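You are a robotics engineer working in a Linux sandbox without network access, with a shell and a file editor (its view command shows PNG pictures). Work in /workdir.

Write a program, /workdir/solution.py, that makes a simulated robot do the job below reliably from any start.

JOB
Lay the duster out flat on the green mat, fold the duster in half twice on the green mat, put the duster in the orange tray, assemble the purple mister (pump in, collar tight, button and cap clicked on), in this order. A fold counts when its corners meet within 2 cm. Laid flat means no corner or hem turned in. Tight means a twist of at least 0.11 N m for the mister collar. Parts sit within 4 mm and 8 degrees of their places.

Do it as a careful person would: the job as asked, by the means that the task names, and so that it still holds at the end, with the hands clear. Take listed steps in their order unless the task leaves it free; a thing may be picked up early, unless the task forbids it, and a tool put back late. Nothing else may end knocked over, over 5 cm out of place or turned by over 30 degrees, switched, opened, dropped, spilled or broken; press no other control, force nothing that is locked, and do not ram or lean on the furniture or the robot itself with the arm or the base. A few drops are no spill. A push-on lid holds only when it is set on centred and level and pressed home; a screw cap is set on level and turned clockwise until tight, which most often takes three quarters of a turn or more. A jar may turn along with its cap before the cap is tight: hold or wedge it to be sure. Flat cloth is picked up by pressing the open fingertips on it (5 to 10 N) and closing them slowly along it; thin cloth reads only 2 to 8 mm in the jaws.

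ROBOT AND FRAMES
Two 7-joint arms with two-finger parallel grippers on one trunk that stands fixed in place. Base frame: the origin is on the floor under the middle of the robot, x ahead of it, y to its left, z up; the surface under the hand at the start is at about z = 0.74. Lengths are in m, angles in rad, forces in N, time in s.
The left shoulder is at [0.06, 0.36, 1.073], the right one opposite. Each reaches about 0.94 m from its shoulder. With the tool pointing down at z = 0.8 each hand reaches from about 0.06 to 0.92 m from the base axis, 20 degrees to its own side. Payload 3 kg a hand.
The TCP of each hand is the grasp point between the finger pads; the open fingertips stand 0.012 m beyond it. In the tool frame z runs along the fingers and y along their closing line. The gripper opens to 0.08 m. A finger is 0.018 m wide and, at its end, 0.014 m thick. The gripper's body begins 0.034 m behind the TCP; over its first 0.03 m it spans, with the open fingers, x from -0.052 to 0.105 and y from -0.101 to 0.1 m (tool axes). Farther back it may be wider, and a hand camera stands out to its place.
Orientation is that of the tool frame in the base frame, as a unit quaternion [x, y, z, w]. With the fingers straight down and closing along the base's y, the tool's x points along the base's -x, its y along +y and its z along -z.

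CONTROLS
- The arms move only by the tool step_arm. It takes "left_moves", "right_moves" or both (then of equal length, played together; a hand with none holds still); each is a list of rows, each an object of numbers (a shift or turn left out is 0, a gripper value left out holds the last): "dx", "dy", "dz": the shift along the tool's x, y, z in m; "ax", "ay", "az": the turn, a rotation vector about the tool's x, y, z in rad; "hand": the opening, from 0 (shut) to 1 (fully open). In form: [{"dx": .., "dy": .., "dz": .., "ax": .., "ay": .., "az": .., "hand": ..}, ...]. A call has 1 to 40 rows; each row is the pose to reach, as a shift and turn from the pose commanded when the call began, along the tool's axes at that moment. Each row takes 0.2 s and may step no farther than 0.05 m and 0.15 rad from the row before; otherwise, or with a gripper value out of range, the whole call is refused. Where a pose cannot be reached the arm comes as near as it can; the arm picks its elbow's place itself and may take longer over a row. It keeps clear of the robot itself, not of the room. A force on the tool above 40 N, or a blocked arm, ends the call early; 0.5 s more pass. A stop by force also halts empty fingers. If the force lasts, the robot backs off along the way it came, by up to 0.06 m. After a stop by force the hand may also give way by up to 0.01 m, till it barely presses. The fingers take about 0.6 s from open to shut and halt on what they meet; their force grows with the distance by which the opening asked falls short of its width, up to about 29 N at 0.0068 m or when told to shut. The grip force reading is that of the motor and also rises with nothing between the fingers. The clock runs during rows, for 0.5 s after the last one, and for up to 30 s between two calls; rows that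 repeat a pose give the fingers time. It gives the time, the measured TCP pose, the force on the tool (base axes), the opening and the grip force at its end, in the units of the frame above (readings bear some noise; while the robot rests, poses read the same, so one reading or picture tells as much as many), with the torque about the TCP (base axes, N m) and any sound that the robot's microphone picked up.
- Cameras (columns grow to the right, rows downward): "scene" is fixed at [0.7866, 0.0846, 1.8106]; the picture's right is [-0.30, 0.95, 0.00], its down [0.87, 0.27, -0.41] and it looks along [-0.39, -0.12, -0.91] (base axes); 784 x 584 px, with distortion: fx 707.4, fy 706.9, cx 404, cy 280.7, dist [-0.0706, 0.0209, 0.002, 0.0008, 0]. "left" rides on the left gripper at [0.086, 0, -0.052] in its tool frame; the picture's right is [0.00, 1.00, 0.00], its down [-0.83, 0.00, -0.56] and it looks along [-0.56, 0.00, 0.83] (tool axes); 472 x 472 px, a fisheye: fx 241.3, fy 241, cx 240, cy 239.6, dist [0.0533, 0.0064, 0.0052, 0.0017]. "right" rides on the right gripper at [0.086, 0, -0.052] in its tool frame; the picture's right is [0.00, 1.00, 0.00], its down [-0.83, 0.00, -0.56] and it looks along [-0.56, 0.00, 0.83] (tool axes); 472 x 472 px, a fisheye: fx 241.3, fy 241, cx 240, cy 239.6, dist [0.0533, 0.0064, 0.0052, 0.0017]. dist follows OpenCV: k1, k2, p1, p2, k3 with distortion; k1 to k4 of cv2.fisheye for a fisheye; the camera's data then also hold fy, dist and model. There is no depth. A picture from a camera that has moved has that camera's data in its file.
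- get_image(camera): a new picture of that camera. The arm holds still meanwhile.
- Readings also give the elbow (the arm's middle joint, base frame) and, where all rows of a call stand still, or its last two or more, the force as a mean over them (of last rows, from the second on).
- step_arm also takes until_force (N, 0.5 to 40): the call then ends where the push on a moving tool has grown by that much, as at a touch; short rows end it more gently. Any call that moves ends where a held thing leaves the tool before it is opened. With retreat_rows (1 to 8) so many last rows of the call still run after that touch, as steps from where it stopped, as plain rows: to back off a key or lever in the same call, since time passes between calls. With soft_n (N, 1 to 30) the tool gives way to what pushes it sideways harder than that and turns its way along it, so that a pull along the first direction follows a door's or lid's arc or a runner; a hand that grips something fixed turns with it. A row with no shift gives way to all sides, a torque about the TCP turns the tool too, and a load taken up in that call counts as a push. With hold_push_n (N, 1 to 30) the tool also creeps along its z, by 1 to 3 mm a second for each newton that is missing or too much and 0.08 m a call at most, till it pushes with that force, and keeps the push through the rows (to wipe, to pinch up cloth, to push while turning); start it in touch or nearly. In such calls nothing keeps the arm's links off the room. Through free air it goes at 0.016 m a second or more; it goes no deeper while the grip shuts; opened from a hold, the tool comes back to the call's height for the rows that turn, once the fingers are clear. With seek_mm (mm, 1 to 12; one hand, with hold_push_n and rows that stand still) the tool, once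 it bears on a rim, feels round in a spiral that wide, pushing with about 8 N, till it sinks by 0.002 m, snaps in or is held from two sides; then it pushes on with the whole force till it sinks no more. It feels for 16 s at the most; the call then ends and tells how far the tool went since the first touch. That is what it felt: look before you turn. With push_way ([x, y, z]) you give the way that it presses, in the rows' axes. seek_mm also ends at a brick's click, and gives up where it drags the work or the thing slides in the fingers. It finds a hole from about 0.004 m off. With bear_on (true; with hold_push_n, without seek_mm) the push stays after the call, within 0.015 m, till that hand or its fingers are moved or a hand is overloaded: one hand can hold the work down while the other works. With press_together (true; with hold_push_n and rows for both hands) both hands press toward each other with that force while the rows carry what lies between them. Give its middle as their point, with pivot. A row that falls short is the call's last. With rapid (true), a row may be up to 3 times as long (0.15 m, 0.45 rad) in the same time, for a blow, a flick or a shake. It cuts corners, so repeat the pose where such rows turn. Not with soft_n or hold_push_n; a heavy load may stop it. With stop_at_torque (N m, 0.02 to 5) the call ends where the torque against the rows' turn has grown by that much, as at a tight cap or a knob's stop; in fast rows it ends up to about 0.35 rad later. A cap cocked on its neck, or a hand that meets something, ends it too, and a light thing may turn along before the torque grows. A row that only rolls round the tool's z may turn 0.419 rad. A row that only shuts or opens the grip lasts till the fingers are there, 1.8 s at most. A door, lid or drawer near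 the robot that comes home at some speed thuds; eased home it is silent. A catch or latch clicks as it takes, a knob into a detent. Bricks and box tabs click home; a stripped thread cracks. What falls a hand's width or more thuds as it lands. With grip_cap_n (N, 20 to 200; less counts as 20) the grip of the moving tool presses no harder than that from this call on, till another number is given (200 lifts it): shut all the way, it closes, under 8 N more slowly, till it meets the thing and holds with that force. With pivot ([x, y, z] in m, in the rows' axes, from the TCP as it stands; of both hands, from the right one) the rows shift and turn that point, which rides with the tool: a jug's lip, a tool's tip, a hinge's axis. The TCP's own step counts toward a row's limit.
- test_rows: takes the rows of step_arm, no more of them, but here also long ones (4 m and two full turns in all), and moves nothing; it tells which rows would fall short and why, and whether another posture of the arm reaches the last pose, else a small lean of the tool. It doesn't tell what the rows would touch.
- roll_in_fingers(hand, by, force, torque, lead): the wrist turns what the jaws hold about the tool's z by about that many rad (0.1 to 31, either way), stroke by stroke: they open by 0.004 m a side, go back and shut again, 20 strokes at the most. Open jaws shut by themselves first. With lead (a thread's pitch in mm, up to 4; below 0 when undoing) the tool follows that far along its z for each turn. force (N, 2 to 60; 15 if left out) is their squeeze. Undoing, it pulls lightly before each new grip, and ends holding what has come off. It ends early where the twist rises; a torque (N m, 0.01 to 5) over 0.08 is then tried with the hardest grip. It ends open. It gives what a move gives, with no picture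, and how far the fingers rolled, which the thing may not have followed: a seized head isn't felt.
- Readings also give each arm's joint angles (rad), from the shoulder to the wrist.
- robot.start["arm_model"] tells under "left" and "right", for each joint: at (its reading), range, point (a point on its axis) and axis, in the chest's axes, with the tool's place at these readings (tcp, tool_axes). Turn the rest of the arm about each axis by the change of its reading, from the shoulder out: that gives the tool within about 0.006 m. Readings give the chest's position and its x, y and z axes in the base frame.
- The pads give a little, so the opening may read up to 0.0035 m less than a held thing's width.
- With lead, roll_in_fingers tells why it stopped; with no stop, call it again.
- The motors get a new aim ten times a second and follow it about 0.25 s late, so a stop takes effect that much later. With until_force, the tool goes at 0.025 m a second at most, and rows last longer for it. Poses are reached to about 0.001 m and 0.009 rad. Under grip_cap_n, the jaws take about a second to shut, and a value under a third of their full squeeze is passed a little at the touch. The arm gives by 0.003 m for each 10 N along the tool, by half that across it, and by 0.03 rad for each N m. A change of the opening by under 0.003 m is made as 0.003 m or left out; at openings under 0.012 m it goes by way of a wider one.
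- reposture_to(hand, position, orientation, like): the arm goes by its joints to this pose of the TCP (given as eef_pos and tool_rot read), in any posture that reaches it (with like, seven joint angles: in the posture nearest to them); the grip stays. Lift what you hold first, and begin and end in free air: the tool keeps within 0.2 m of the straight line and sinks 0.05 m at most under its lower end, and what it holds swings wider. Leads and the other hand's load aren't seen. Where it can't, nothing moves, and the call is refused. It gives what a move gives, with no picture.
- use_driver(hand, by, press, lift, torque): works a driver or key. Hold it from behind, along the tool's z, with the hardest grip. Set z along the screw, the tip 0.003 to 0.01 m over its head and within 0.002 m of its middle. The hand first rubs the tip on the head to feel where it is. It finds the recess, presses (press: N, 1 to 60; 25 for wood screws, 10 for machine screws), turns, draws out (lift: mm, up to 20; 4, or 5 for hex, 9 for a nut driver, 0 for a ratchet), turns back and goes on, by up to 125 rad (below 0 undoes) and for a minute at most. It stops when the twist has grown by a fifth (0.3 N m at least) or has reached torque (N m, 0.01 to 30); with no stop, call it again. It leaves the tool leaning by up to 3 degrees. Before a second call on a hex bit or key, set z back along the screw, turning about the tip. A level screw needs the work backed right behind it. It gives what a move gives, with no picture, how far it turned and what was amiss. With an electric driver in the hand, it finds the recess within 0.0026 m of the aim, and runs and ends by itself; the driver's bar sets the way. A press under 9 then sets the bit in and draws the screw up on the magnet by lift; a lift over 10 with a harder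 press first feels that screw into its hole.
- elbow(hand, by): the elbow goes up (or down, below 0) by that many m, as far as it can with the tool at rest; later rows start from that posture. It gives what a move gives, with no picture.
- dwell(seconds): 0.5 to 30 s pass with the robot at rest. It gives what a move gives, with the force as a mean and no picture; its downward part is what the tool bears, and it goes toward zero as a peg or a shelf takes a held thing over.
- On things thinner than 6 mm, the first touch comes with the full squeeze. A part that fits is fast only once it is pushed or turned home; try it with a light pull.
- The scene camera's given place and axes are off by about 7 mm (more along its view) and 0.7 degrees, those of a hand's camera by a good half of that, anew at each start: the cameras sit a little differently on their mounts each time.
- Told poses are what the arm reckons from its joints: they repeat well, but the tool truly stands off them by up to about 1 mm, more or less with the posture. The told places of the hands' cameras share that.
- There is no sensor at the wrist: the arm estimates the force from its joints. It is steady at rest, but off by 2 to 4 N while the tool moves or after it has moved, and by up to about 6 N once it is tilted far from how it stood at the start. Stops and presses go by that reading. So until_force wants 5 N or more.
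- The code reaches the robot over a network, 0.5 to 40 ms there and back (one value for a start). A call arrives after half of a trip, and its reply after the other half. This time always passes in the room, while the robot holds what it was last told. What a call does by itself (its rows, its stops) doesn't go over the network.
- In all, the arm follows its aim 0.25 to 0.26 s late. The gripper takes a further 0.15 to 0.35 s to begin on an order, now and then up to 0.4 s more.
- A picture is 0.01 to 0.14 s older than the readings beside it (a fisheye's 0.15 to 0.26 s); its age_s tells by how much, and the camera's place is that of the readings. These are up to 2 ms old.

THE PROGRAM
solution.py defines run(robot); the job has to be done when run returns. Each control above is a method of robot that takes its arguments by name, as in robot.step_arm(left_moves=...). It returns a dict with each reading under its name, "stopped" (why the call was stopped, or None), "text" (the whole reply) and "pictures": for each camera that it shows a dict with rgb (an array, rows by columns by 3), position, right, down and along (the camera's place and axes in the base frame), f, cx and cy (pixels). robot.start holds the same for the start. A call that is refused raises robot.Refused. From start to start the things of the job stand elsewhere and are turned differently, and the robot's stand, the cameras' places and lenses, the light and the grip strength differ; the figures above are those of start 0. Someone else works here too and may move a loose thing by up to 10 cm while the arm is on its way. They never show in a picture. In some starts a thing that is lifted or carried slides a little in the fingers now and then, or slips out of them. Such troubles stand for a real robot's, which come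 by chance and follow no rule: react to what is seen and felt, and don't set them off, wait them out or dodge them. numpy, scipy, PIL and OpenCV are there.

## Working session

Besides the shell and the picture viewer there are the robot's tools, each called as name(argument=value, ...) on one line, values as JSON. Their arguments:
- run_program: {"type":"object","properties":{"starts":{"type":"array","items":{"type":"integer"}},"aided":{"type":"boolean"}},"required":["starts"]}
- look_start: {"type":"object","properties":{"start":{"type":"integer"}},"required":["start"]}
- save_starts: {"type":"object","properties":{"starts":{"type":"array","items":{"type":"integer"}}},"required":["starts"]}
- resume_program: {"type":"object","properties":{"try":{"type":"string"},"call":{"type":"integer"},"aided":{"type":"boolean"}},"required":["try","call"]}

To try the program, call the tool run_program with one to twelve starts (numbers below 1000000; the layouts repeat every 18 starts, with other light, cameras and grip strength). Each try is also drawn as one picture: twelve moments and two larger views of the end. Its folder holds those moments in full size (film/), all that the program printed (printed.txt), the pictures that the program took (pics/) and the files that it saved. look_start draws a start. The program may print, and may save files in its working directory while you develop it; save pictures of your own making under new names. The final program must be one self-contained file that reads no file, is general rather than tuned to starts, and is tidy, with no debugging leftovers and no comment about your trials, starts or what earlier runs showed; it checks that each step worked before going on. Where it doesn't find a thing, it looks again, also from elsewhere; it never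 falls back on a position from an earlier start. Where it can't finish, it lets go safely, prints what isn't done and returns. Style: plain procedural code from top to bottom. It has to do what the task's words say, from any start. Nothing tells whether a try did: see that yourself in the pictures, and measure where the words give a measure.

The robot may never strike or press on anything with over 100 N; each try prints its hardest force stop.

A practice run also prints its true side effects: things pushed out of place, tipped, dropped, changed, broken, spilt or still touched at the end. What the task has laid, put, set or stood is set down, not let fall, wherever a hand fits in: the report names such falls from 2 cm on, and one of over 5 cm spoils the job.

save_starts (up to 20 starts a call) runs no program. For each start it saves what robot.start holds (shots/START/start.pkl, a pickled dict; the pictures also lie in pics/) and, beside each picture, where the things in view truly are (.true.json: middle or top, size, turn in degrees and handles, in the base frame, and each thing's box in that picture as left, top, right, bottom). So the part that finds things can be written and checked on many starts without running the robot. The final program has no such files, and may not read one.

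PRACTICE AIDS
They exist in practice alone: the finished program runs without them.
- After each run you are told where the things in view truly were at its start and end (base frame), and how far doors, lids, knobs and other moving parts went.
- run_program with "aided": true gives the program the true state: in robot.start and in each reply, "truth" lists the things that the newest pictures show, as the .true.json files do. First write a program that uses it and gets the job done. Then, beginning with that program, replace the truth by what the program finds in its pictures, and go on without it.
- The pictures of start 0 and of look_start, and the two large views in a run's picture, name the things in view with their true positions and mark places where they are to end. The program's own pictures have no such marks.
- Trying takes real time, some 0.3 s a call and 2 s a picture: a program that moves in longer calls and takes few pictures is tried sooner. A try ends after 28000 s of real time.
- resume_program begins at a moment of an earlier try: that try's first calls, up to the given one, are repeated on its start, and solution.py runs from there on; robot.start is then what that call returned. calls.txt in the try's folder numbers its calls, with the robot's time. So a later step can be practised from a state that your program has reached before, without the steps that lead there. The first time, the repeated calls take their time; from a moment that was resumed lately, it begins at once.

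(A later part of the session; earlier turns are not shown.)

```bash
cd /workdir; cat src/20_camera.py src/30_mat.py src/40_cloth_see.py
```

```text
# ---------------------------------------------------------------- cameras

def picture(camera):
    shot = dict(order("get_image", camera=camera)["pictures"][camera], camera=camera)
    if camera in HANDS:
        shot["opening"] = opening(camera)
        shot["tool"] = tool(camera)
    keep_picture(shot)  #dev
    return shot


def viewpoint(shot, mount=None):
    """The camera's place and its axes (as rows), with the measured error of its mount taken out."""
    if mount is None:
        mount = now.get("mount", {}).get(shot["camera"], np.zeros(6))
    u, _, v = np.linalg.svd(np.array([shot["right"], shot["down"], shot["along"]], float))
    return shot["position"] + mount[:3] @ u @ v, turned(mount[3:]) @ u @ v


def fisheye_angle(angle, k):
    square = angle * angle
    return angle * (1 + square * (k[0] + square * (k[1] + square * (k[2] + square * k[3]))))


def project(shot, points, mount=None):
    place, rows = viewpoint(shot, mount)
    local = (np.asarray(points, float) - place) @ rows.T
    radius = np.hypot(local[..., 0], local[..., 1]) + 1e-12
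    scale = fisheye_angle(np.arctan2(radius, local[..., 2]), shot["dist"]) / radius
    return np.stack([shot["f"] * scale * local[..., 0] + shot["cx"], shot["fy"] * scale * local[..., 1] + shot["cy"]], -1)


def rays(shot, pixels, mount=None):
    flat = (np.asarray(pixels, float) - [shot["cx"], shot["cy"]]) / [shot["f"], shot["fy"]]
    radius = np.linalg.norm(flat, axis=-1) + 1e-12
    table = np.linspace(0.0, 1.6, 400)
    angle = np.interp(radius, fisheye_angle(table, shot["dist"]), table)
    local = np.concatenate([flat * (np.sin(angle) / radius)[..., None], np.cos(angle)[..., None]], -1)
    return local @ viewpoint(shot, mount)[1]


def on_level(shot, pixels, z, mount=None):
    place, way = viewpoint(shot, mount)[0], rays(shot, pixels, mount)
    return place + way * ((z - place[2]) / np.minimum(way[..., 2], -1e-3))[..., None]


def in_sight(shot, pixels):
    """Which pixels lie inside the lens's circle and are not covered by the hand's own body or fingers."""
    x, y = (pixels[..., 0] - shot["cx"]), (pixels[..., 1] - shot["cy"])
    size = shot["rgb"].shape
    inside = (np.abs(pixels - [size[1] / 2, size[0] / 2]) < np.array([size[1], size[0]]) / 2 - 3).all(-1)
    x, y = x / shot["f"], y / shot["fy"]
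    gap = 8.6 * shot["opening"] / 2
    finger = (y > 0.21) & (np.abs(x) > gap - 0.06) & (np.abs(x) < gap + 0.22 + 0.85 * (y - 0.21))
    return inside & (np.hypot(x, y) < 1.12) & (y < 0.62 - 0.16 * x * x) & ~finger


def sample(image, pixels):
    flat = np.asarray(pixels, np.float32).reshape(-1, pixels.shape[-2], 2)
    values = cv2.remap(image, flat[..., 0], flat[..., 1], cv2.INTER_LINEAR, borderMode=cv2.BORDER_REPLICATE)
    return values.reshape(pixels.shape[:-1] + image.shape[2:])


def top_view(shot, centre, half, z, cell=0.001):
    """The picture laid out on a level: rows run along x and columns along y."""
    line = np.arange(-half + cell / 2, half, cell)
    x, y = np.meshgrid(centre[0] + line, centre[1] + line, indexing="ij")
    pixels = project(shot, np.stack([x, y, np.full_like(x, z)], -1))
    return {"rgb": sample(shot["rgb"].astype(np.float32), pixels), "seen": in_sight(shot, pixels),
            "origin": np.array([x[0, 0], y[0, 0]]), "cell": cell}


def to_world(view, cells):
    """From (column, row) of a top view to (x, y)."""
    return view["origin"] + np.asarray(cells, float)[..., ::-1] * view["cell"]


def to_cells(view, points):
    return ((np.asarray(points, float)[..., :2] - view["origin"]) / view["cell"])[..., ::-1]


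def tints(rgb, blur=1.0):
    """Redness and blueness against green, and brightness, all as logarithms."""
    logs = np.log(cv2.GaussianBlur(rgb.astype(np.float32), (0, 0), blur) + 4.0)
    return logs[..., 0] - logs[..., 1], logs[..., 2] - logs[..., 1], logs.mean(-1)


def disc(radius):
    return cv2.getStructuringElement(cv2.MORPH_ELLIPSE, (2 * radius + 1, 2 * radius + 1))


def opened(mask, radius):
    return cv2.morphologyEx(mask.astype(np.uint8), cv2.MORPH_OPEN, disc(radius)) > 0


def closed(mask, radius):
    return cv2.morphologyEx(mask.astype(np.uint8), cv2.MORPH_CLOSE, disc(radius)) > 0


def grown(mask, radius):
    return cv2.dilate(mask.astype(np.uint8), disc(radius)) > 0


def patches(mask, least=1):
    """The connected parts of a mask, the largest first."""
    count, labels, stats, _ = cv2.connectedComponentsWithStats(mask.astype(np.uint8))
    ranked = sorted(range(1, count), key=lambda i: -stats[i, cv2.CC_STAT_AREA])
    return [labels == i for i in ranked[:12] if stats[i, cv2.CC_STAT_AREA] >= least]


def outline(mask):
    found = cv2.findContours(mask.astype(np.uint8), cv2.RETR_EXTERNAL, cv2.CHAIN_APPROX_NONE)[0]
    return max(found, key=len)[:, 0].astype(np.float32)


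def view_pose(hand, xy, height, yaw=0.0, pitch=0.35, ahead=0.0):
    """The pose that puts the hand's camera at this height, over xy or so far short of it."""
    q = pose(np.asarray(xy)[:2] - ahead * heading(yaw), height, yaw, pitch)
    return leaned_to_reach(hand, shifted(q, -axes(q) @ [0.086, 0.0, -0.052]))


def look_from(hand, q):
    travel({hand: q}, widths={hand: FULL_OPEN}, rest=1)
    return picture(hand)


# ---------------------------------------------------------------- the mat, and the cameras' mounts
# The mat is [x, y, yaw, half its side].

MAT_TOP = TABLE + 0.003
MAT_HALF = 0.195


def rough_mat(shots):
    green = None
    for shot in shots:
        view = top_view(shot, [0.6, 0.1], 0.6, MAT_TOP, 0.004)
        red, blue, _ = tints(view["rgb"])
        mask = opened((red < -0.35) & (blue < 0.02) & (blue > red) & view["seen"], 2)
        green = mask if green is None else green | mask
    for patch in patches(green, 2000):
        box = to_world(view, cv2.boxPoints(cv2.minAreaRect(outline(patch))))
        sides = np.linalg.norm(box - np.roll(box, 1, 0), axis=1)
        if np.abs(sides - 2 * MAT_HALF).max() < 0.05:
            return np.r_[box.mean(0), wrap(4 * bearing(box[1] - box[0])) / 4, MAT_HALF]
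    return None


def mat_edge_pixels(shot, mat, mount, reach):
    """Where green gives way to the table in the picture: a list of pixels for each side of the mat."""
    found = []
    steps = np.linspace(-reach, reach, int(4 * reach) + 1)
    image = shot["rgb"].astype(np.float32)
    for side in range(4):
        out = heading(mat[2] + side * np.pi / 2)
        line = mat[:2] + mat[3] * out + np.outer(np.linspace(-0.17, 0.17, 50), [-out[1], out[0]])
        middle, beyond, beside = (project(shot, np.c_[line + by, np.full(len(line), MAT_TOP)], mount)
                                  for by in (0.0, 0.002 * out, 0.002 * np.array([-out[1], out[0]])))
        along = (beside - middle) / np.linalg.norm(beside - middle, axis=1, keepdims=True)
        across = along[:, ::-1] * [1, -1]
        across *= np.sign((across * (beyond - middle)).sum(1))[:, None]
        probes = middle[:, None] + steps[None, :, None] * across[:, None]
        colours = sum(sample(image, probes + k * along[:, None]) for k in (-1.5, 0.0, 1.5)) / 3
        inner, outer = colours[:, :3].mean(1) + 4, colours[:, -3:].mean(1) + 4
        share = ((colours + 4 - inner[:, None]) * (outer - inner)[:, None]).sum(2) / (((outer - inner) ** 2).sum(1)[:, None] + 1)
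        good = in_sight(shot, probes).all(1) & (inner[:, 0] < 0.75 * inner[:, 1]) & (outer[:, 0] > 1.5 * inner[:, 0])
        good &= (np.abs(np.log(outer[:, 0] / outer[:, 1])) < 0.2) & (np.abs(np.diff(share > 0.5, axis=1)).sum(1) == 1)
        pixels = []
        for i in np.flatnonzero(good):
            k = int(np.argmax(share[i] > 0.5))
            pixels.append(middle[i] + across[i] * np.interp(0.5, share[i, k - 1:k + 1], steps[k - 1:k + 1]) if k else middle[i])
        found.append(np.reshape(pixels, (-1, 2)))
    return found


def fit_mat_and_mounts(shots, mat):
    """The mat's edges, seen from several poses, tell where it lies and how each camera truly sits on its hand."""
    def mount_of(values, shot):
        return values[4:10] if shot["camera"] == "left" else values[10:16]

    def misses(values):
        parts = [values[4:] / np.tile([0.004] * 3 + [0.007] * 3, 2), [(values[3] - MAT_HALF) / 0.001]]
        for shot, sides in zip(shots, edges):
            for side, pixels in enumerate(sides):
                if len(pixels):
                    out = heading(values[2] + side * np.pi / 2)
                    outside = (shot["position"][:2] - mat[:2]) @ out > MAT_HALF
                    points = on_level(shot, pixels, TABLE if outside else MAT_TOP, mount_of(values, shot))
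                    sight = points - shot["position"]
                    slant = np.hypot(sight[:, :2] @ out, sight[:, 2]) / np.abs(sight[:, 2])
                    parts.append(((points[:, :2] - values[:2]) @ out - values[3]) / (0.003 * slant * np.linalg.norm(sight, axis=1)))
        return np.concatenate(parts)

    values = np.r_[mat, np.zeros(12)]
    for reach in (18, 8, 4):
        edges = [mat_edge_pixels(shot, values[:4], mount_of(values, shot), reach) for shot in shots]
        fit = least_squares(misses, values, loss="soft_l1", x_scale=0.005, max_nfev=12)
        values = fit.x
    log("mat", values[:4].round(4), "mounts", values[4:10].round(4), values[10:].round(4), "points", [sum(map(len, e)) for e in edges], "rms", np.sqrt(np.mean(fit.fun ** 2)).round(2))  #dev
    now["mat"] = values[:4]
    now["mount"] = {"left": values[4:10], "right": values[10:]}


def find_mat(start):
    shots = [dict(start["pictures"][hand], camera=hand, opening=opening(hand)) for hand in HANDS]
    for spot in ([0.55, 0.12], [0.65, 0.25], [0.5, -0.05], None):
        mat = rough_mat(shots)
        if mat is not None or spot is None:
            break
        travel({"right": parking("right")})
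        shots = [look_from("left", view_pose("left", spot, 1.2))]
    if mat is None:
        return False
    now["mat"] = mat
    shots = []
    for hand, other in (("right", "left"), ("left", "right")):
        travel({other: parking(other)})
        near = mat[:2] + ([-0.08, -0.08] if hand == "right" else [-0.03, 0.0])
        for height, yaw, pitch in ((0.99, 2.6, 0.45), (1.12, 1.4, 0.1), (0.95, 0.7, 0.6), (1.15, 0.0, 0.3)):
            shots.append(look_from(hand, view_pose(hand, near, height, -SIDE[hand] * yaw, pitch)))
    fit_mat_and_mounts(shots, mat)
    return True


# ---------------------------------------------------------------- seeing the duster

def on_mat(points, margin=0.0):
    mat = now["mat"]
    offset = np.asarray(points)[..., :2] - mat[:2]
    return np.maximum(np.abs(offset @ heading(mat[2])), np.abs(offset @ heading(mat[2] + np.pi / 2))) < mat[3] - margin


def cell_places(view):
    return to_world(view, np.stack(np.meshgrid(*map(np.arange, view["seen"].shape[::-1])), -1))


def cloth_view(shot, centre=None, z=MAT_TOP + 0.002):
    """A top view with the duster's mask, or None where it isn't to be seen."""
    view = top_view(shot, now["mat"][:2] if centre is None else centre, 0.29, z)
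    red, blue, light = tints(view["rgb"])
    mat = on_mat(cell_places(view), 0.004) & view["seen"]
    green = mat & (red < -0.35)
    bare = np.median(red[green]) if green.sum() > 500 else -0.65
    dyed = opened((red > 0.3) & (blue > -0.2) & (blue < 0.25) & view["seen"], 1)
    woven = closed(dyed, 14)
    mask = opened(np.where(mat, (red > 0.55 * bare) & (blue < 0.3) & grown(dyed, 24), woven), 2)
    found = [p for p in patches(mask, 3000) if (p & dyed).sum() > 0.35 * p.sum()]
    if not found:
        return None
    view.update(mask=ndimage.binary_fill_holes(found[0]), red=red, light=light)
    return view


def cloth_rim(view):
    """The outline, counter-clockwise, with a point every millimetre."""
    rim = to_world(view, ndimage.gaussian_filter1d(outline(view["mask"]), 2.0, axis=0, mode="wrap"))
    rim = rim if cv2.contourArea(rim.astype(np.float32), True) > 0 else rim[::-1]
    run = np.r_[0.0, np.cumsum(np.linalg.norm(np.diff(rim, axis=0), axis=1))]
    return np.stack([np.interp(np.arange(0.0, run[-1], 0.001), run, rim[:, k]) for k in (0, 1)], 1)


def cloth_tips(view):
    """The outline's tips, counter-clockwise: where their two edges would meet, the ways along these, and the outline to the next tip."""
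    rim = cloth_rim(view)
    ahead, behind = np.roll(rim, -35, 0) - rim, np.roll(rim, 35, 0) - rim
    angles = (np.arctan2(behind[:, 1], behind[:, 0]) - np.arctan2(ahead[:, 1], ahead[:, 0])) % (2 * np.pi)
    found = np.flatnonzero((angles == ndimage.minimum_filter1d(angles, 70, mode="wrap")) & (angles < 2.25))
    tips = []
    for index, following in zip(found, np.r_[found[1:], found[:1] + len(rim)]):
        runs = [rim[(index + way * np.arange(14, 72)) % len(rim)] for way in (1, -1)]
        ways = [np.linalg.svd(run - run.mean(0), full_matrices=False)[2][0] for run in runs]
        ways = [way * np.sign(way @ (run[-1] - run[0])) for way, run in zip(ways, runs)]
        steps = np.linalg.lstsq(np.c_[ways[0], -ways[1]], runs[1].mean(0) - runs[0].mean(0), rcond=None)[0]
        meeting = runs[0].mean(0) + steps[0] * ways[0]
        blunt = np.linalg.norm(meeting - rim[index])
        tips.append({"at": meeting if blunt < 0.02 else rim[index], "ahead": ways[0], "behind": ways[1], "blunt": blunt,
                     "angle": (bearing(ways[1]) - bearing(ways[0])) % (2 * np.pi), "edge": rim[np.arange(index, following) % len(rim)]})
    return tips


def is_corner(tip, leeway=1.0):
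    return abs(tip["angle"] - np.pi / 2) < 0.3 * leeway and tip["blunt"] < 0.012 * leeway


def cloth_edges(view):
    """The edges from tip to tip: both tips, the length, how far the outline strays from it, and the way into the cloth."""
    tips = cloth_tips(view)
    edges = []
    for first, second in zip(tips, tips[1:] + tips[:1]):
        inward = bearing(second["at"] - first["at"]) + np.pi / 2
        edges.append({"tips": (first, second), "length": np.linalg.norm(second["at"] - first["at"]), "inward": wrap(inward),
                      "stray": np.abs((first["edge"] - first["at"]) @ heading(inward)).max()})
    return edges


def cloth_area(view):
    return view["mask"].sum() * view["cell"] ** 2
```

```bash
cd /workdir; cat src/50_cloth_move.py
```

```text
# ---------------------------------------------------------------- handling the duster

DUSTER = 0.30                   # its side
WIDE = 0.056                    # the opening for a pinch that can be smoothed out again
HEM_INSET, END_INSET = 0.042, 0.02
END_X, HIGH, LOW = -0.09, 1.0, 0.016
TOUCH = MAT_TOP + TIP + 0.002   # the TCP's height with the fingertips on one layer
LIGHT = (0.002, 0.0, -0.002, -0.003)
FIRM = (-0.002, -0.003, -0.0035)
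CLUTTER = 0.803                 # beside the mat the hands stay above this height


def at_mat(x, y):
    mat = now["mat"]
    return mat[:2] + x * heading(mat[2]) + y * heading(mat[2] + np.pi / 2)


def is_clear(q):
    """Whether the hand's body keeps off the bottle and above what stands beside the mat."""
    points = body_points(q)
    beside = np.abs((points[:, :2] - now["mat"][:2]) @ heading(now["mat"][2] + np.pi / 2)) > now["mat"][3] + 0.006
    near = np.linalg.norm(points[:, :2] - now["bottle"][:2], axis=1) < 0.036
    return not ((beside & (points[:, 2] < CLUTTER)) | (near & (points[:, 2] < 0.885))).any()


def reachable(hand, q):
    """The pose, leaning as far as the arm needs, and raised so that the hand's body clears the mat."""
    q = leaned_to_reach(hand, q)
    return shifted(q, [0, 0, max(0.0, MAT_TOP + 0.012 - body_points(q)[:, 2].min())])


def pinch_pose(hand, xy, yaws, pitches=(0.1, 0.0, 0.22, -0.12, -0.25)):
    """The first pose with one of these yaws and pitches in which the hand can pinch at xy; None if there is none."""
    for yaw in yaws:
        for pitch in pitches:
            q = unwound(hand, pose(xy, TOUCH, yaw, pitch))
            if can_reach(hand, q) and is_clear(q):
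                return q
    return None


def hem_pinch(hand, tip, along, inward):
    """The pose that pinches a corner with a ridge along its hem; along leads from the tip along that hem."""
    return pinch_pose(hand, tip + END_INSET * along + HEM_INSET * inward, bearing(along) + np.array([0.0, 0.12, -0.12, 0.24, -0.24]))


def holding(hands, least=0.0009):
    return all(least < opening(hand) < 0.02 for hand in hands)


def pinch(poses, heights=FIRM, width=WIDE, least=0.0017):
    """Set the open fingertips on the cloth and close them, at each of these heights in turn till all hands have cloth."""
    if any(q is None for q in poses.values()):
        log("MISS no pinch pose", poses)  #dev
        return False
    if travel({hand: shifted(q, [0, 0, 0.04]) for hand, q in poses.items()}, widths=dict.fromkeys(poses, width), rest=1):
        return False
    empty = list(poses)
    for number, height in enumerate(heights):
        if number:
            set_jaws(dict.fromkeys(empty, width))
        else:
            follow({hand: [shifted(poses[hand], [0, 0, 0.012])] for hand in empty}, 0.03, 0.14)
        follow({hand: [shifted(poses[hand], [0, 0, height])] for hand in empty}, 0.005, 0.14)
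        if set_jaws(dict.fromkeys(empty, 0.0))["stopped"]:
            set_jaws(dict.fromkeys(empty, 0.0))
        log("PINCH", height, [(hand, float(tool(hand)[2].round(4)), opening(hand), now[hand + "_force"][2]) for hand in empty])  #dev
        empty = [hand for hand in poses if not holding([hand], least)]
        if not empty:
            break
    return holding(poses)


def lift(hands, by=0.08):
    return follow({hand: [leaned_to_reach(hand, shifted(tool(hand), [0, 0, by]))] for hand in hands}, 0.04, 0.14)


def let_go(hands, width=0.04):
    set_jaws(dict.fromkeys(hands, width))
    lift(hands)


def look_at_duster():
    travel({"right": parking("right")})
    return cloth_view(look_from("left", view_pose("left", now["mat"][:2], 1.14, 0.0, 0.4)))


def hanging_shape(shots, top):
    """The points under the hand at which all the pictures show the duster."""
    line = np.arange(-0.15, 0.15, 0.004)
    points = np.stack(np.meshgrid(top[0] + line, top[1] + line, top[2] - np.arange(0.1, 0.42, 0.004), indexing="ij"), -1)
    votes, empty = 0, False
    for shot in shots:
        red, blue, _ = tints(shot["rgb"])
        woven = grown(closed(opened((red > 0.3) & (blue > -0.2) & (blue < 0.25), 1), 13), 1)
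        pixels = project(shot, points)
        seen, hit = in_sight(shot, pixels), sample(woven.astype(np.uint8), pixels) > 0
        votes, empty = votes + (seen & hit), empty | (seen & ~hit)
    labels, count = ndimage.label((votes >= 2) & ~empty, np.ones((3, 3, 3)))
    sizes = np.bincount(labels.ravel())[1:]
    return points[labels == 1 + np.argmax(sizes)] if count and sizes.max() > 300 else None


def take_any_edge(view, attempt):
    """The left hand pinches the outline: of a heap anywhere, else a little way from a corner."""
    depth = ndimage.distance_transform_edt(view["mask"]) * view["cell"]
    places = cell_places(view)
    middle, ring = places[view["mask"]].mean(0), places[np.abs(depth - 0.026) < 0.001]
    spots = [tip["at"] + 0.09 * tip[way] for tip in cloth_tips(view) if is_corner(tip) for way in ("ahead", "behind")]
    way = heading((2.2, 1.0, 3.3, 0.2)[attempt % 4])
    spread = cloth_area(view) > 0.4 * DUSTER ** 2
    if spread and spots:
        spot = ring[np.argmin(np.linalg.norm(ring - max(spots, key=lambda spot: spot @ way), axis=1))]
    else:
        spot = ring[np.argmax(ring @ way)]
    yaws = bearing(middle - spot) + np.add.outer([0.0, 0.3, -0.3, 0.7, -0.7, 1.2, -1.2], [0.0, np.pi]).ravel()
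    return pinch({"left": pinch_pose("left", spot, yaws)}, *((FIRM, 0.045) if spread and attempt else (LIGHT, 0.034)))


def take_lowest_corner():
    """The left hand hangs the duster up and the right one takes its lowest point, which is a corner."""
    top = leaned_to_reach("left", pose(at_mat(-0.05, 0.0), 1.36, -1.2))
    move("left", shifted(tool("left"), [0, 0, 0.12]), unwound("left", top), step=0.06)
    shots = []
    for yaw in (0.6, 2.1, 1.35):
        swing("right", view_pose("right", top[:2], 1.13, yaw, -0.75, 0.28))
        set_jaws({"right": FULL_OPEN})
        shots.append(picture("right"))
    shape = hanging_shape(shots, top)
    if shape is None or not holding(["left"]):
        return False
    lowest = shape[:, 2].min()
    grip = shape[np.abs(shape[:, 2] - lowest - 0.022) < 0.005].mean(0)
    log("HANG", top[:3], "lowest", shape[shape[:, 2] < lowest + 0.003].mean(0), "grip", grip, truth("duster"))  #dev
    goal = pose(grip[:2], grip[2], 1.7, -1.3)
    swing("right", shifted(goal, np.r_[-0.11 * heading(1.7), -0.01]))
    creep("right", shifted(goal, np.r_[-0.02 * heading(1.7), -0.01]), goal, rest=1)
    set_jaws({"right": 0.0})
    log("TAKEN", opening("left"), opening("right"), truth("duster"))  #dev
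    return holding(HANDS)


def held_pair(middle, way, z, span, pitch=0.0):
    """The two hands' poses, side by side and facing this way, with their cameras outward."""
    return {hand: reachable(hand, pose(middle + SIDE[hand] * span / 2 * heading(way + np.pi / 2), z, way - SIDE[hand] * np.pi / 2, pitch))
            for hand in HANDS}


def move_pair(steps, *limits, hands=HANDS, **options):
    return follow({hand: [unwound(hand, step[hand]) for step in steps] for hand in hands}, *limits, **options)


def hands_apart():
    return float(np.linalg.norm(tool("left")[:3] - tool("right")[:3]))


def laying_arc(start, end, high, low):
    """Places and heights along which hanging cloth is drawn onto a top, its lower end first and always a little taut."""
    return [(start + (end - start) * share, low + (high - low) * (1 - share ** 1.5)) for share in np.linspace(0.0, 1.0, 12)]


def lay_down(arc):
    """Both hands hang the duster up over the arc's beginning and follow the arc. Tells whether they still hold it."""
    here, there = {hand: tool(hand) for hand in HANDS}, {hand: unwound(hand, arc[0][hand]) for hand in HANDS}
    lines = [(poses["left"] - poses["right"])[:2] for poses in (here, there)]
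    ready = []
    for share in np.linspace(0.1, 1.0, 6):
        between = {hand: here[hand] + share * (there[hand] - here[hand]) for hand in HANDS}
        middle = (between["left"] + between["right"])[:2] / 2
        span = np.linalg.norm(lines, axis=1) @ [1 - share, share]
        half = span / 2 * heading(bearing(lines[0]) + share * wrap(bearing(lines[1]) - bearing(lines[0])))
        ready.append({hand: reachable(hand, np.r_[middle + SIDE[hand] * half, there[hand][2] + 0.05, between[hand][3:]]) for hand in HANDS})
    stop = move_pair(ready + arc[:1], 0.05, 0.2, rest=2)
    log("READY", stop, opening("left"), opening("right"), truth("duster"))  #dev
    if now.get("peek"): picture("left"); picture("right")  #dev
    if stop or not holding(HANDS):
        return False
    stop = move_pair(arc[1:], 0.045, 0.14)
    log("LAID", stop, opening("left"), opening("right"), truth("duster"))  #dev
    if now.get("peek"): picture("left"); picture("right")  #dev
    return not stop and holding(HANDS)


def press_along(poses, step, widths=None):
    """Fingertips on cloth meet brief jolts; the move is taken up again after them."""
    for _ in range(4):
        if not follow({hand: [q] for hand, q in poses.items()}, step, 0.14, widths, rest=1):
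            break


def smooth_out(hands, forward, drag):
    """Set the pinched hem down with its flap ahead, open the ridge with the fingertips on it, and draw the slack out."""
    down = {hand: np.r_[tool(hand)[:2] - 0.016 * forward, TOUCH - 0.0015, tool(hand)[3:]] for hand in hands}
    press_along(down, 0.005)
    log("DOWN", truth("duster"))  #dev
    press_along({hand: shifted(q, drag * forward) for hand, q in down.items()}, 0.008, dict.fromkeys(hands, WIDE))
    log("OPENED", [(opening(h), now[h + "_force"]) for h in hands], truth("duster"))  #dev
    lift(hands)


def give_up_grips():
    """Lower whatever the hands hold onto the middle of the mat, and let go."""
    for hand in ("right", "left"):
        if holding([hand]) and not (hand == "right" and holding(["left"])):
            other = "left" if hand == "right" else "right"
            let_go([other])
            travel({other: parking(other)}, 1.08)
            yaw = -SIDE[hand] * 1.2
            steps = [unwound(hand, reachable(hand, pose(at_mat(x, 0.0), z, yaw))) for x, z in ((0.06, 1.17), (0.04, 1.0), (-0.06, 0.78))]
            move(hand, *steps, step=0.05)
        let_go([hand])


def take_second_corner():
    """Laid down by both hands, the duster is a triangle. Its tip is the corner next to the right hand's."""
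    taut, way = np.clip(hands_apart(), 0.22, 0.4), 0.12
    span = min(taut, 0.29)
    end = at_mat(-0.125, -0.115) + span / 2 * heading(way + np.pi / 2)
    move_pair([held_pair(end + 0.12 * heading(way), way, 1.15, taut)], 0.05, 0.2, rest=2)
    if not lay_down([held_pair(middle, way, z, span) for middle, z in laying_arc(end + 0.28 * heading(way), end, 1.01, 0.8)]):
        return False
    set_jaws({"left": 0.04})
    aside = shifted(pose(at_mat(-0.135, -0.125), 0.815, np.pi / 2), [0, 0, 0, 0, 0.1, -0.35])
    follow({"left": [shifted(tool("left"), [0.03, 0, 0.1])], "right": [aside]}, 0.04, 0.14)
    view = cloth_view(look_from("left", view_pose("left", at_mat(0.01, 0.1), 1.14, -0.3, 0.4)))
    tips = [] if view is None else [tip for tip in cloth_tips(view) if is_corner(tip, 2.0)]
    tips = [tip for tip in tips if 0.17 < np.linalg.norm(tip["at"] - aside[:2]) < 0.32 and tip["behind"] @ unit(aside[:2] - tip["at"]) > 0.8]
    log("APEX", now["npic"], [(t["at"] - now["mat"][:2], t["angle"], np.linalg.norm(t["at"] - aside[:2])) for t in tips], truth("duster"))  #dev
    if not tips:
        return False
    tip = min(tips, key=lambda tip: bearing(tip["at"] - aside[:2]))
    inward = heading(bearing(tip["behind"]) - np.pi / 2)
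    return pinch({"left": hem_pinch("left", tip["at"], tip["behind"], inward)}) and not lift(HANDS, 0.1)


def lay_out_left_side():
    """Held by two neighbouring corners, the duster is laid down aslant, so that the hem under the left hand lies smooth."""
    way, end = 1.0, at_mat(-0.029, 0.102)
    arc = []
    for place, z in laying_arc(end - 0.27 * heading(way), end, 1.0, TOUCH + 0.016):
        for facing in way - np.arange(0.0, 0.6, 0.02):
            right = reachable("right", pose(place + 0.252 * heading(facing - np.pi / 2), z + 0.05, facing + np.pi / 2))
            if np.linalg.norm(right[4:]) < 0.6:
                break
        arc.append({"left": pose(place, z, way - np.pi / 2), "right": right})
    now["peek"] = 1  #dev
    if not lay_down(arc):
        return False
    now["peek"] = 0  #dev
    smooth_out(["left"], heading(way), 0.04)
    let_go(["right"], FULL_OPEN)
    return True


def hem_grips(view):
    """The two hands' poses for the corners of the best whole, straight hem that they can take; None if there is none."""
    hems = [edge for edge in cloth_edges(view) if abs(edge["length"] - DUSTER) < 0.016 and edge["stray"] < 0.016
            and abs(edge["inward"]) < 1.1 and all(is_corner(tip, 1.6) for tip in edge["tips"])]
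    for hem in sorted(hems, key=lambda edge: abs(edge["length"] - DUSTER) + 0.005 * abs(edge["inward"])):
        poses = {hand: hem_pinch(hand, tip["at"], heading(hem["inward"] - SIDE[hand] * np.pi / 2), heading(hem["inward"]))
                 for hand, tip in zip(HANDS, hem["tips"])}
        if all(q is not None for q in poses.values()):
            return poses
    return None


def spread_out(poses):
    """Both hands take a hem by its corners, hang the duster up and draw it onto the mat."""
    if not pinch(poses):
        return False
    span = hands_apart() - 0.002
    start = at_mat(min(0.2, 0.845 - now["mat"][0]), 0.02)
    arc = [held_pair(middle, 0.0, z, span, 0.1) for middle, z in laying_arc(start, at_mat(END_X, 0.02), HIGH, TOUCH + LOW)]
    if lift(HANDS, 0.12) or not lay_down(arc):
        return False
    smooth_out(HANDS, -heading(0.0), 0.05)
    return True


def is_square(view, sides, slack):
    """Whether the duster lies on the mat with four clean corners and sides of these lengths."""
    edges = cloth_edges(view)
    lengths = np.sort([edge["length"] for edge in edges])
    return (len(edges) == 4 and all(is_corner(edge["tips"][0]) and edge["stray"] < slack + 0.004 for edge in edges)
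            and np.abs(lengths - np.repeat(sorted(sides), 2)).max() < slack and on_mat(cloth_rim(view), -0.004).all())


def lay_flat():
    """Returns the view of the flat duster, or None."""
    passes = 0
    for attempt in range(14):
        view = look_at_duster()
        show(view)  #dev
        if view is None:
            return None
        if is_square(view, (DUSTER, DUSTER), 0.011):
            return view
        poses = hem_grips(view) if passes < 2 else None
        passes = passes + 1 if poses else 0
        if poses:
            done = spread_out(poses)
        else:
            done = take_any_edge(view, attempt) and take_lowest_corner() and take_second_corner() and lay_out_left_side()
        if not done:
            log("MISS")  #dev
            give_up_grips()
        if attempt >= now.get("most", 99): return None  #dev
    return None


def fold_up(view, facing, middle, way, pitches, width, least, layers):
    """Both hands lift the line between the middles of two hems, so that the halves hang together, and lay them down backward."""
    edges = sorted(cloth_edges(view), key=lambda edge: np.sin(edge["inward"] - facing))
    ends = {hand: (edge["tips"][0]["at"] + edge["tips"][1]["at"]) / 2 for hand, edge in zip(HANDS, (edges[0], edges[-1]))}
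    across = unit(ends["left"] - ends["right"])
    poses = {hand: pinch_pose(hand, ends[hand] - SIDE[hand] * 0.017 * across, [bearing(-SIDE[hand] * across)], pitches) for hand in HANDS}
    log("FOLD", poses)  #dev
    if not pinch(poses, FIRM, width, least):
        return False
    log("GRIPPED", truth("duster"))  #dev
    span = hands_apart() - 0.002
    hang = MAT_TOP + TIP + (DUSTER - width) / 2
    end, low = middle - (DUSTER / 4 - width / 2) * heading(way), TOUCH + 0.002 * layers + 0.002
    arc = [held_pair(place, way, z, span, pitches[0]) for place, z in laying_arc(end + 0.165 * heading(way), end, hang + 0.008, low)]
    if lift(HANDS, hang - TOUCH + 0.03) or not lay_down(arc):
        return False
    set_jaws(dict.fromkeys(HANDS, 0.03))
    if now.get("sweep"):
        move_pair([held_pair(end - 0.03 * heading(way), way, low, span, pitches[0])], 0.015, 0.14)
    lift(HANDS)
    return True
```

```bash
cd /workdir; cat dev/devhead.py dev/show.py dev/e15.py dev/e17.py dev/e13.py dev/build.py dev/lg.sh dev/looks.sh dev/tops.py dev/sumc.py dev/off.py dev/raw.py
```

```text
import time, pickle, os, sys
def log(*a):
    with open('log.txt', 'a') as f: print(*a, file=f)
def truth(name):
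    d = [x for x in now.get('truth', []) if x['name'] == name]
    return d[0] if d else None
def log_call(control, arguments, reply, started):
    now['calls'] = now.get('calls', 0) + 1
    with open('moves.pkl', 'ab') as f: pickle.dump((control, arguments, {k: v for k, v in reply.items() if k.startswith(('left_', 'right_', 'time', 'stopped'))}), f)
    if control == 'get_image':
        log(f"#{now['calls']} image {arguments['camera']} -> p{now.get('npic', 0) + 1:03d}"); return
    hs = [h for h in HANDS if h + '_moves' in arguments or arguments.get('hand') == h]
    opts = {k: v for k, v in arguments.items() if not k.endswith('_moves') and k != 'rapid'}
    n = max([len(v) for k, v in arguments.items() if k.endswith('_moves')] + [0])
    s = f"#{now['calls']} t={now['time']:.1f} ({time.time() - started:.0f}s) {control if control != 'step_arm' else ''} n{n} {opts or ''}"
    for h in hs:
        s += f" {h[0].upper()} {np.round(tool(h)[:3], 4).tolist()} {np.round(tool(h)[3:], 2).tolist()} F{now[h + '_force']} w{opening(h)} J{np.round(now[h + '_joint angles'], 1).tolist()}"
    extra = [l for l in reply['text'].split('\n') if not l.startswith(('time', 'left_', 'right_', 'chest', 'left joints', 'right joints', 'truth'))]
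    log(s, ('| ' + ' '.join(extra)[:260]) if extra else '')
def keep_picture(shot):
    now['npic'] = now.get('npic', 0) + 1
    pickle.dump(dict(shot, truth=now.get('truth'), mat=now.get('mat'), mount=now.get('mount'), call=now['calls']), open(f"p{now['npic']:03d}.pkl", 'wb'))
def begin(robot):
    now.clear(); now.update({k: v for k, v in robot.start.items() if k != 'pictures'}, robot=robot)
def start_number():
    return int(os.getcwd().split('start')[-1])
def restore(run, n):
    p = pickle.load(open(f'/workdir/runs/{run}/p{n:03d}.pkl', 'rb')); now['mat'] = p['mat']; now['mount'] = p['mount']
def show(v,tag='flat?'):
    if v is None: log('LOOK',now['npic'],tag,'call',now['calls'],'t',now['time'],0); return
    log('LOOK',now['npic'],tag,'call',now['calls'],'t',now['time'],round(cloth_area(v)/0.09,3),[(int(e['length']*1000),int(e['stray']*1000)) for e in cloth_edges(v)],truth('duster'))
def show(v,tag='flat?'):
    if v is None: log('LOOK',now['npic'],tag,'call',now['calls'],'t',now['time'],0); return
    log('LOOK',now['npic'],tag,'call',now['calls'],'t',now['time'],round(cloth_area(v)/0.09,3),[(round(e['length'],3),round(e['stray'],3)) for e in cloth_edges(v)],truth('duster'))
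def run(robot):
    begin(robot); k=start_number(); now['sweep']=k%2; now['tray']=truth('duster tray'); now['most']=1
    if now['time']>5: return stuck(robot)
    find_mat(robot.start); now['bottle']=at_mat(-0.085,-0.256)
    v=lay_flat()
    if v is None: show(look_at_duster(),'end'); return
    if not fold_up(v,0.0,at_mat(-0.025,-0.005),np.pi/4,(0.12,0.25,0.0),0.045,0.0017,2):
        log('MISS fold1'); give_up_grips(); show(look_at_duster(),'f1fail'); return
    v=look_at_duster(); show(v,'fold1')
    if not fold_up(v,-np.pi/4,at_mat(0.0,0.0),-np.pi/4,(-0.3,-0.2),0.05,0.003,4):
        log('MISS fold2'); give_up_grips(); show(look_at_duster(),'f2fail'); return
    show(look_at_duster(),'fold2')
def peek(tag): log(tag,[(opening(h),now[h+'_force']) for h in HANDS],truth('duster'))
def smooth_out(hands, forward, drag):
    V=now['V']; out=unit(tool('left')-tool('right'))[:2]
    top={h:tool(h) for h in hands}
    at=lambda h,f,z,o=0.0: np.r_[top[h][:2]+f*forward+SIDE[h]*o*out,TOUCH+z,top[h][3:]]
    follow({h:[at(h,-0.003,0.028),at(h,-0.02,0.018),at(h,-0.04,0.008)] for h in hands},0.012,0.14)
    set_jaws(dict.fromkeys(hands,0.025))
    follow({h:[at(h,-0.04,0.035)] for h in hands},0.03,0.14)
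    follow({h:[at(h,-0.02,0.035)] for h in hands},0.03,0.14,dict.fromkeys(hands,0.0),rest=2)
    follow({h:[at(h,-0.02,0.01)] for h in hands},0.03,0.14)
    press_along({h:at(h,-0.02,-0.001) for h in hands},0.005); picture('left'); picture('right'); peek('PRESS')
    press_along({h:at(h,0.02,-0.001,V['o1']) for h in hands},0.01); picture('left'); picture('right');peek('DRAG')
    press_along({h:at(h,0.06,-0.001,V['o2']) for h in hands},0.01); picture('left'); picture('right');peek('DRAG')
    lift(hands)
def run(robot):
    global HEM_INSET,END_X,HIGH,LOW
    begin(robot); restore('021_start6',18); now['bottle']=at_mat(-0.085,-0.256)
    A=dict(inset=0.042,end=-0.09,high=1.0,low=0.045,o1=0.012,o2=0.018)
    B=dict(A,o1=0.006,o2=0.012)
    v=look_at_duster(); show(v)
    for V in (A,B,A):
        now['V']=V; HEM_INSET,END_X,HIGH,LOW=V['inset'],V['end'],V['high'],V['low']
        p=hem_grips(v)
        if p is None: log('MISS no hem'); return
        if not spread_out(p): log('MISS'); return
        v=look_at_duster(); show(v)
    if not fold_up(v,0.0,at_mat(-0.025,-0.005),np.pi/4,(0.12,0.25,0.0),0.045,0.0017,2):
        log('MISS fold1'); return
    v=look_at_duster(); show(v,'fold1')
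    if not fold_up(v,-np.pi/4,at_mat(0.0,0.0),-np.pi/4,(-0.3,-0.2),0.05,0.003,4):
        log('MISS fold2'); return
    show(look_at_duster(),'fold2')
def show(tag,way=0.0):
    v=look_at_duster()
    c=cloth_corners(v,way)
    log('LOOK',now['npic'],tag,'call',now['calls'],'t',now['time'],round(cloth_area(v)/0.09,3),side_lengths(c),np.round([x[2] for x in c],2),truth('duster'))
    return v,c
def to_tray(c,k):
    tips=np.array([x[0] for x in c]); edge=(tips[0]+tips[1])/2; inward=unit(tips.mean(0)-edge)
    travel({'left':parking('left')})
    if k%4<2: q=pinch_pose('right',edge+0.012*inward,bearing(inward)-np.pi/2,(0.0,0.15,0.3,0.45)); hs=(0.003,0.0)
    else: q=pinch_pose('right',edge+0.016*inward,bearing(inward)+np.pi,(0.0,0.15,0.3)); hs=(0.0,-0.002)
    log('CARRY',q)
    if not pinch({'right':q},hs,0.05,0.003): return
    lift(['right'],0.2); log('LIFTED',opening('right'),truth('duster'))
    t=now['tray']; way=wrap(4*np.radians(t['yaw']))/4; c=np.array(t['top'][:2]); y=heading(way+np.pi/2)
    yaw=q[3]+wrap(way-np.pi/2-bearing(inward))
    arc=[reachable('right',pose(m,z,yaw)) for m,z in laying_arc(c-0.085*y,c+0.056*y,0.895,0.768)]
    move('right',leaned_to_reach('right',shifted(pose(c-0.085*y,0.895,yaw),[0,0,0.07])),step=0.04)
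    creep('right',arc[0],rest=2); log('OVER',opening('right'),truth('duster'))
    creep('right',*arc[1:])
    set_jaws({'right':0.025}); lift(['right'],0.1)
    look_from('right',view_pose('right',c,1.05,np.pi,0.4))
    log('TRAY',now['npic'],truth('duster'))
def run(robot):
    begin(robot); k=start_number(); now['sweep']=k%2; now['tray']=truth('duster tray')
    find_mat(robot.start)
    passes=0
    for attempt in range(4):
        v,c=show('flat?')
        s=side_lengths(c)
        if s.min()>0.288 and cloth_area(v)>0.94*0.09: break
        if attempt==3: return
        if s[0]>0.29 and cloth_area(v)>0.75*0.09 and all(abs(x[2]-1.6)<0.4 for x in c[:2]) and passes<1:
            passes+=1; ok=take_near_corners(c); log('PAIR',ok)
        else:
            passes=0
            for f in (lambda:take_any_edge(v,attempt),take_lowest_corner,take_second_corner,take_third_corner):
                ok=f()
                if not ok: log('MISS',f.__name__); break
        if not(ok and spread_out()): give_up_grips()
    if not fold_up(c,at_mat(-0.025,-0.005),np.pi/4,(0.12,0.25,0.0),0.04,0.0017,2):
        log('MISS fold1'); give_up_grips(); show('f1fail'); return
    v,c=show('fold1',-np.pi/4)
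    if not fold_up(c,at_mat(0.0,0.0),-np.pi/4,(-0.3,-0.2),0.05,0.003,4):
        log('MISS fold2'); give_up_grips(); show('f2fail'); return
    v,c=show('fold2',-np.pi/4)
    to_tray(c,k)
import sys, glob, re
final = '--final' in sys.argv
extra = [a for a in sys.argv[1:] if not a.startswith('--')]
s = ''.join(open(f).read() for f in sorted(glob.glob('/workdir/src/*.py')))
if final:
    s = ''.join(l for l in s.splitlines(True) if not l.rstrip().endswith('#dev'))
else:
    s = open('/workdir/dev/devhead.py').read() + s + ''.join(open(f).read() for f in extra)
s = s.rstrip() + '\n'
compile(s, 'solution.py', 'exec')
open('/workdir/solution.py', 'w').write(s)
print('built', len(s.splitlines()), 'lines')
#!/bin/bash
# usage: lg.sh run [pattern]  -> non-call lines of the log, truth shortened
grep -v '^#' runs/$1/log.txt | python3 -c "
import sys,re
for l in sys.stdin:
    l=re.sub(r\"\{'name': 'duster'.*?'own_corners': (\[\[.*?\]\]), 'lies_open': ([0-9.]+).*?\}\",r'\1 \2',l.rstrip())
    l=re.sub(r'(\d\.\d{3})\d+',r'\1',l); l=re.sub(r' +',' ',l).replace('array','')
    print(l[:${3:-330}])
" | grep -E "${2:-.}"
#!/bin/bash
# looks.sh run cols scale
TIPS=1 python3 dev/tops.py $2 $3 $1:$(grep -o '^LOOK [0-9]*' runs/$1/log.txt | cut -d' ' -f2 | paste -sd,)
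exec(open('/workdir/dev/off.py').read())
def draw_top(p, half=0.24):
    v=cloth_view(p)
    if v is None: return np.zeros((480,480,3),np.uint8)
    im=bgr(v['rgb'],200/np.percentile(v['rgb'][v['mask']],97))
    cv2.polylines(im,[outline(v['mask']).astype(np.int32)],True,(255,255,255),1)
    d=truth('duster')
    im=np.ascontiguousarray(im[::-1,::-1]); n=im.shape[0]-1
    P=lambda c: tuple(int(n-x) for x in to_cells(v,c))
    if os.environ.get('TIPS'):
        for t in cloth_tips(v):
            for w in ('ahead','behind'): cv2.line(im,P(t['at']),P(t['at']+0.05*t[w]),(0,255,0) if is_corner(t) else (0,140,255) if is_corner(t,1.6) else (255,0,255),2)
        for e in cloth_edges(v):
            if e['length']>0.12: cv2.putText(im,f"{e['length']*1000:.0f}/{e['stray']*1000:.0f}",P((e['tips'][0]['at']+e['tips'][1]['at'])/2+[0,0.04]),0,0.7,(255,255,255),2)
    if d:
        for i,c in enumerate(d['own_corners']):
            q=P(c); cv2.circle(im,q,4,(255,255,0),-1); cv2.putText(im,f'{i}:{(c[2]-0.743)*1000:.0f}',(q[0]+5,q[1]),0,0.6,(0,255,255),2)
    k=int(290-half*1000)
    return im[k:-k,k:-k].copy()
if __name__=='__main__':
    if os.path.exists('/workdir/v/a.png'): os.remove('/workdir/v/a.png')
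    ims=[];lab=[]
    for a in sys.argv[3:]:
        run,ns=a.split(':')
        for n in ns.split(','):
            if os.path.exists(f'/workdir/runs/{run}/p{int(n):03d}.pkl'): ims.append(draw_top(load(run,int(n)))); lab.append(f'{run[9:]}:{n}')
            elif n=='0': ims.append(np.zeros((480,480,3),np.uint8)); lab.append('')
    cv2.imwrite('/workdir/v/a.png',mont(ims,int(sys.argv[1]),float(sys.argv[2]),1,lab))
import re,subprocess,sys
run=sys.argv[1]; a=[]; n=int(sys.argv[2]); pat=sys.argv[3]
for k in sys.argv[4:]:
    t=open(f'/workdir/runs/{run}_start{k}/log.txt').read()
    ns=re.findall(r'^(?:%s) (\d+)'%pat,t,re.M)[1:n+1]
    ns+=['0']*(n-len(ns))
    a.append(f'{run}_start{k}:'+','.join(ns))
    ev=[]
    for l in t.split('\n'):
        if l.startswith('PINCH'): ev.append('p'+l.split()[1].replace('0.00','')+':'+'/'.join(x[3:] for x in re.findall(r"', [\d.]+, (0\.\d+),",l)))
        elif l.startswith('LOOK'): ev.append('\n   L'+' '.join(l.split()[1:3])+' #'+l.split()[4]+' t'+l.split()[6].split('.')[0]+' a'+l.split()[7])
        elif l.startswith(('APEX','THIRD','TRAY')): ev.append(l[0]+l.split()[1])
        elif l.startswith(('LAID','READY')): ev.append(l[0].lower()+':'+'/'.join(x[3:] for x in re.findall(r' (0\.\d+)',l.split('{')[0])[:2])+('' if ' None ' in l[:12] else '!'))
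        elif l.startswith('TAKEN'): ev.append('C'+l.split()[2][3:])
        elif l.startswith(('MISS','PAIR','REFUSED','NO POS')): ev.append(l[:26].split('[')[0].split('{')[0])
        elif 'stopped in' in l: ev.append('STOP')
    print(k,' '.join(ev))
subprocess.run(['python3','dev/tops.py',str(n),str(min(0.6,3.3/n))]+a)
"""exec this for offline work"""
import sys, glob
sys.path.insert(0, '/workdir/dev')
exec(open('/workdir/dev/devhead.py').read() + ''.join(open(f).read() for f in sorted(glob.glob('/workdir/src/*.py'))))
from mont import mont
def log(*a): print(*a)
np.set_printoptions(suppress=True, linewidth=200)
def load(run, n):
    p = pickle.load(open(f'/workdir/runs/{run}/p{n:03d}.pkl', 'rb'))
    if p.get('mount'): now['mount'] = p['mount']
    if p.get('mat') is not None: now['mat'] = p['mat']
    now['truth'] = p.get('truth') or []
    return p
def bgr(rgb, gain=1.0): return np.ascontiguousarray(np.clip(rgb[..., ::-1] * float(gain), 0, 255).astype(np.uint8))
exec(open('/workdir/dev/off.py').read())
# raw.py cols scale flip run:n,n ...
ims=[];lab=[]
for a in sys.argv[4:]:
    run,ns=a.split(':')
    for n in ns.split(','):
        if not os.path.exists(f'/workdir/runs/{run}/p{int(n):03d}.pkl'): continue
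        p=load(run,int(n)); im=bgr(p['rgb'],min(2.0,210/np.percentile(p['rgb'],97)))
        d=truth('duster')
        if d and p['camera']!='scene':
            for i,c in enumerate(d['own_corners']):
                q=project(p,np.array(c)); 
                if np.abs(q).max()<2000: cv2.circle(im,tuple(int(x) for x in q),4,[(255,255,0),(0,255,255),(255,0,0),(0,255,0)][i],-1)
        if sys.argv[3]=='1': im=np.ascontiguousarray(im[::-1,::-1])
        ims.append(im); lab.append(f'{run[9:]}:{n}')
cv2.imwrite('/workdir/v/a.png',mont(ims,int(sys.argv[1]),float(sys.argv[2]),1,lab))
```

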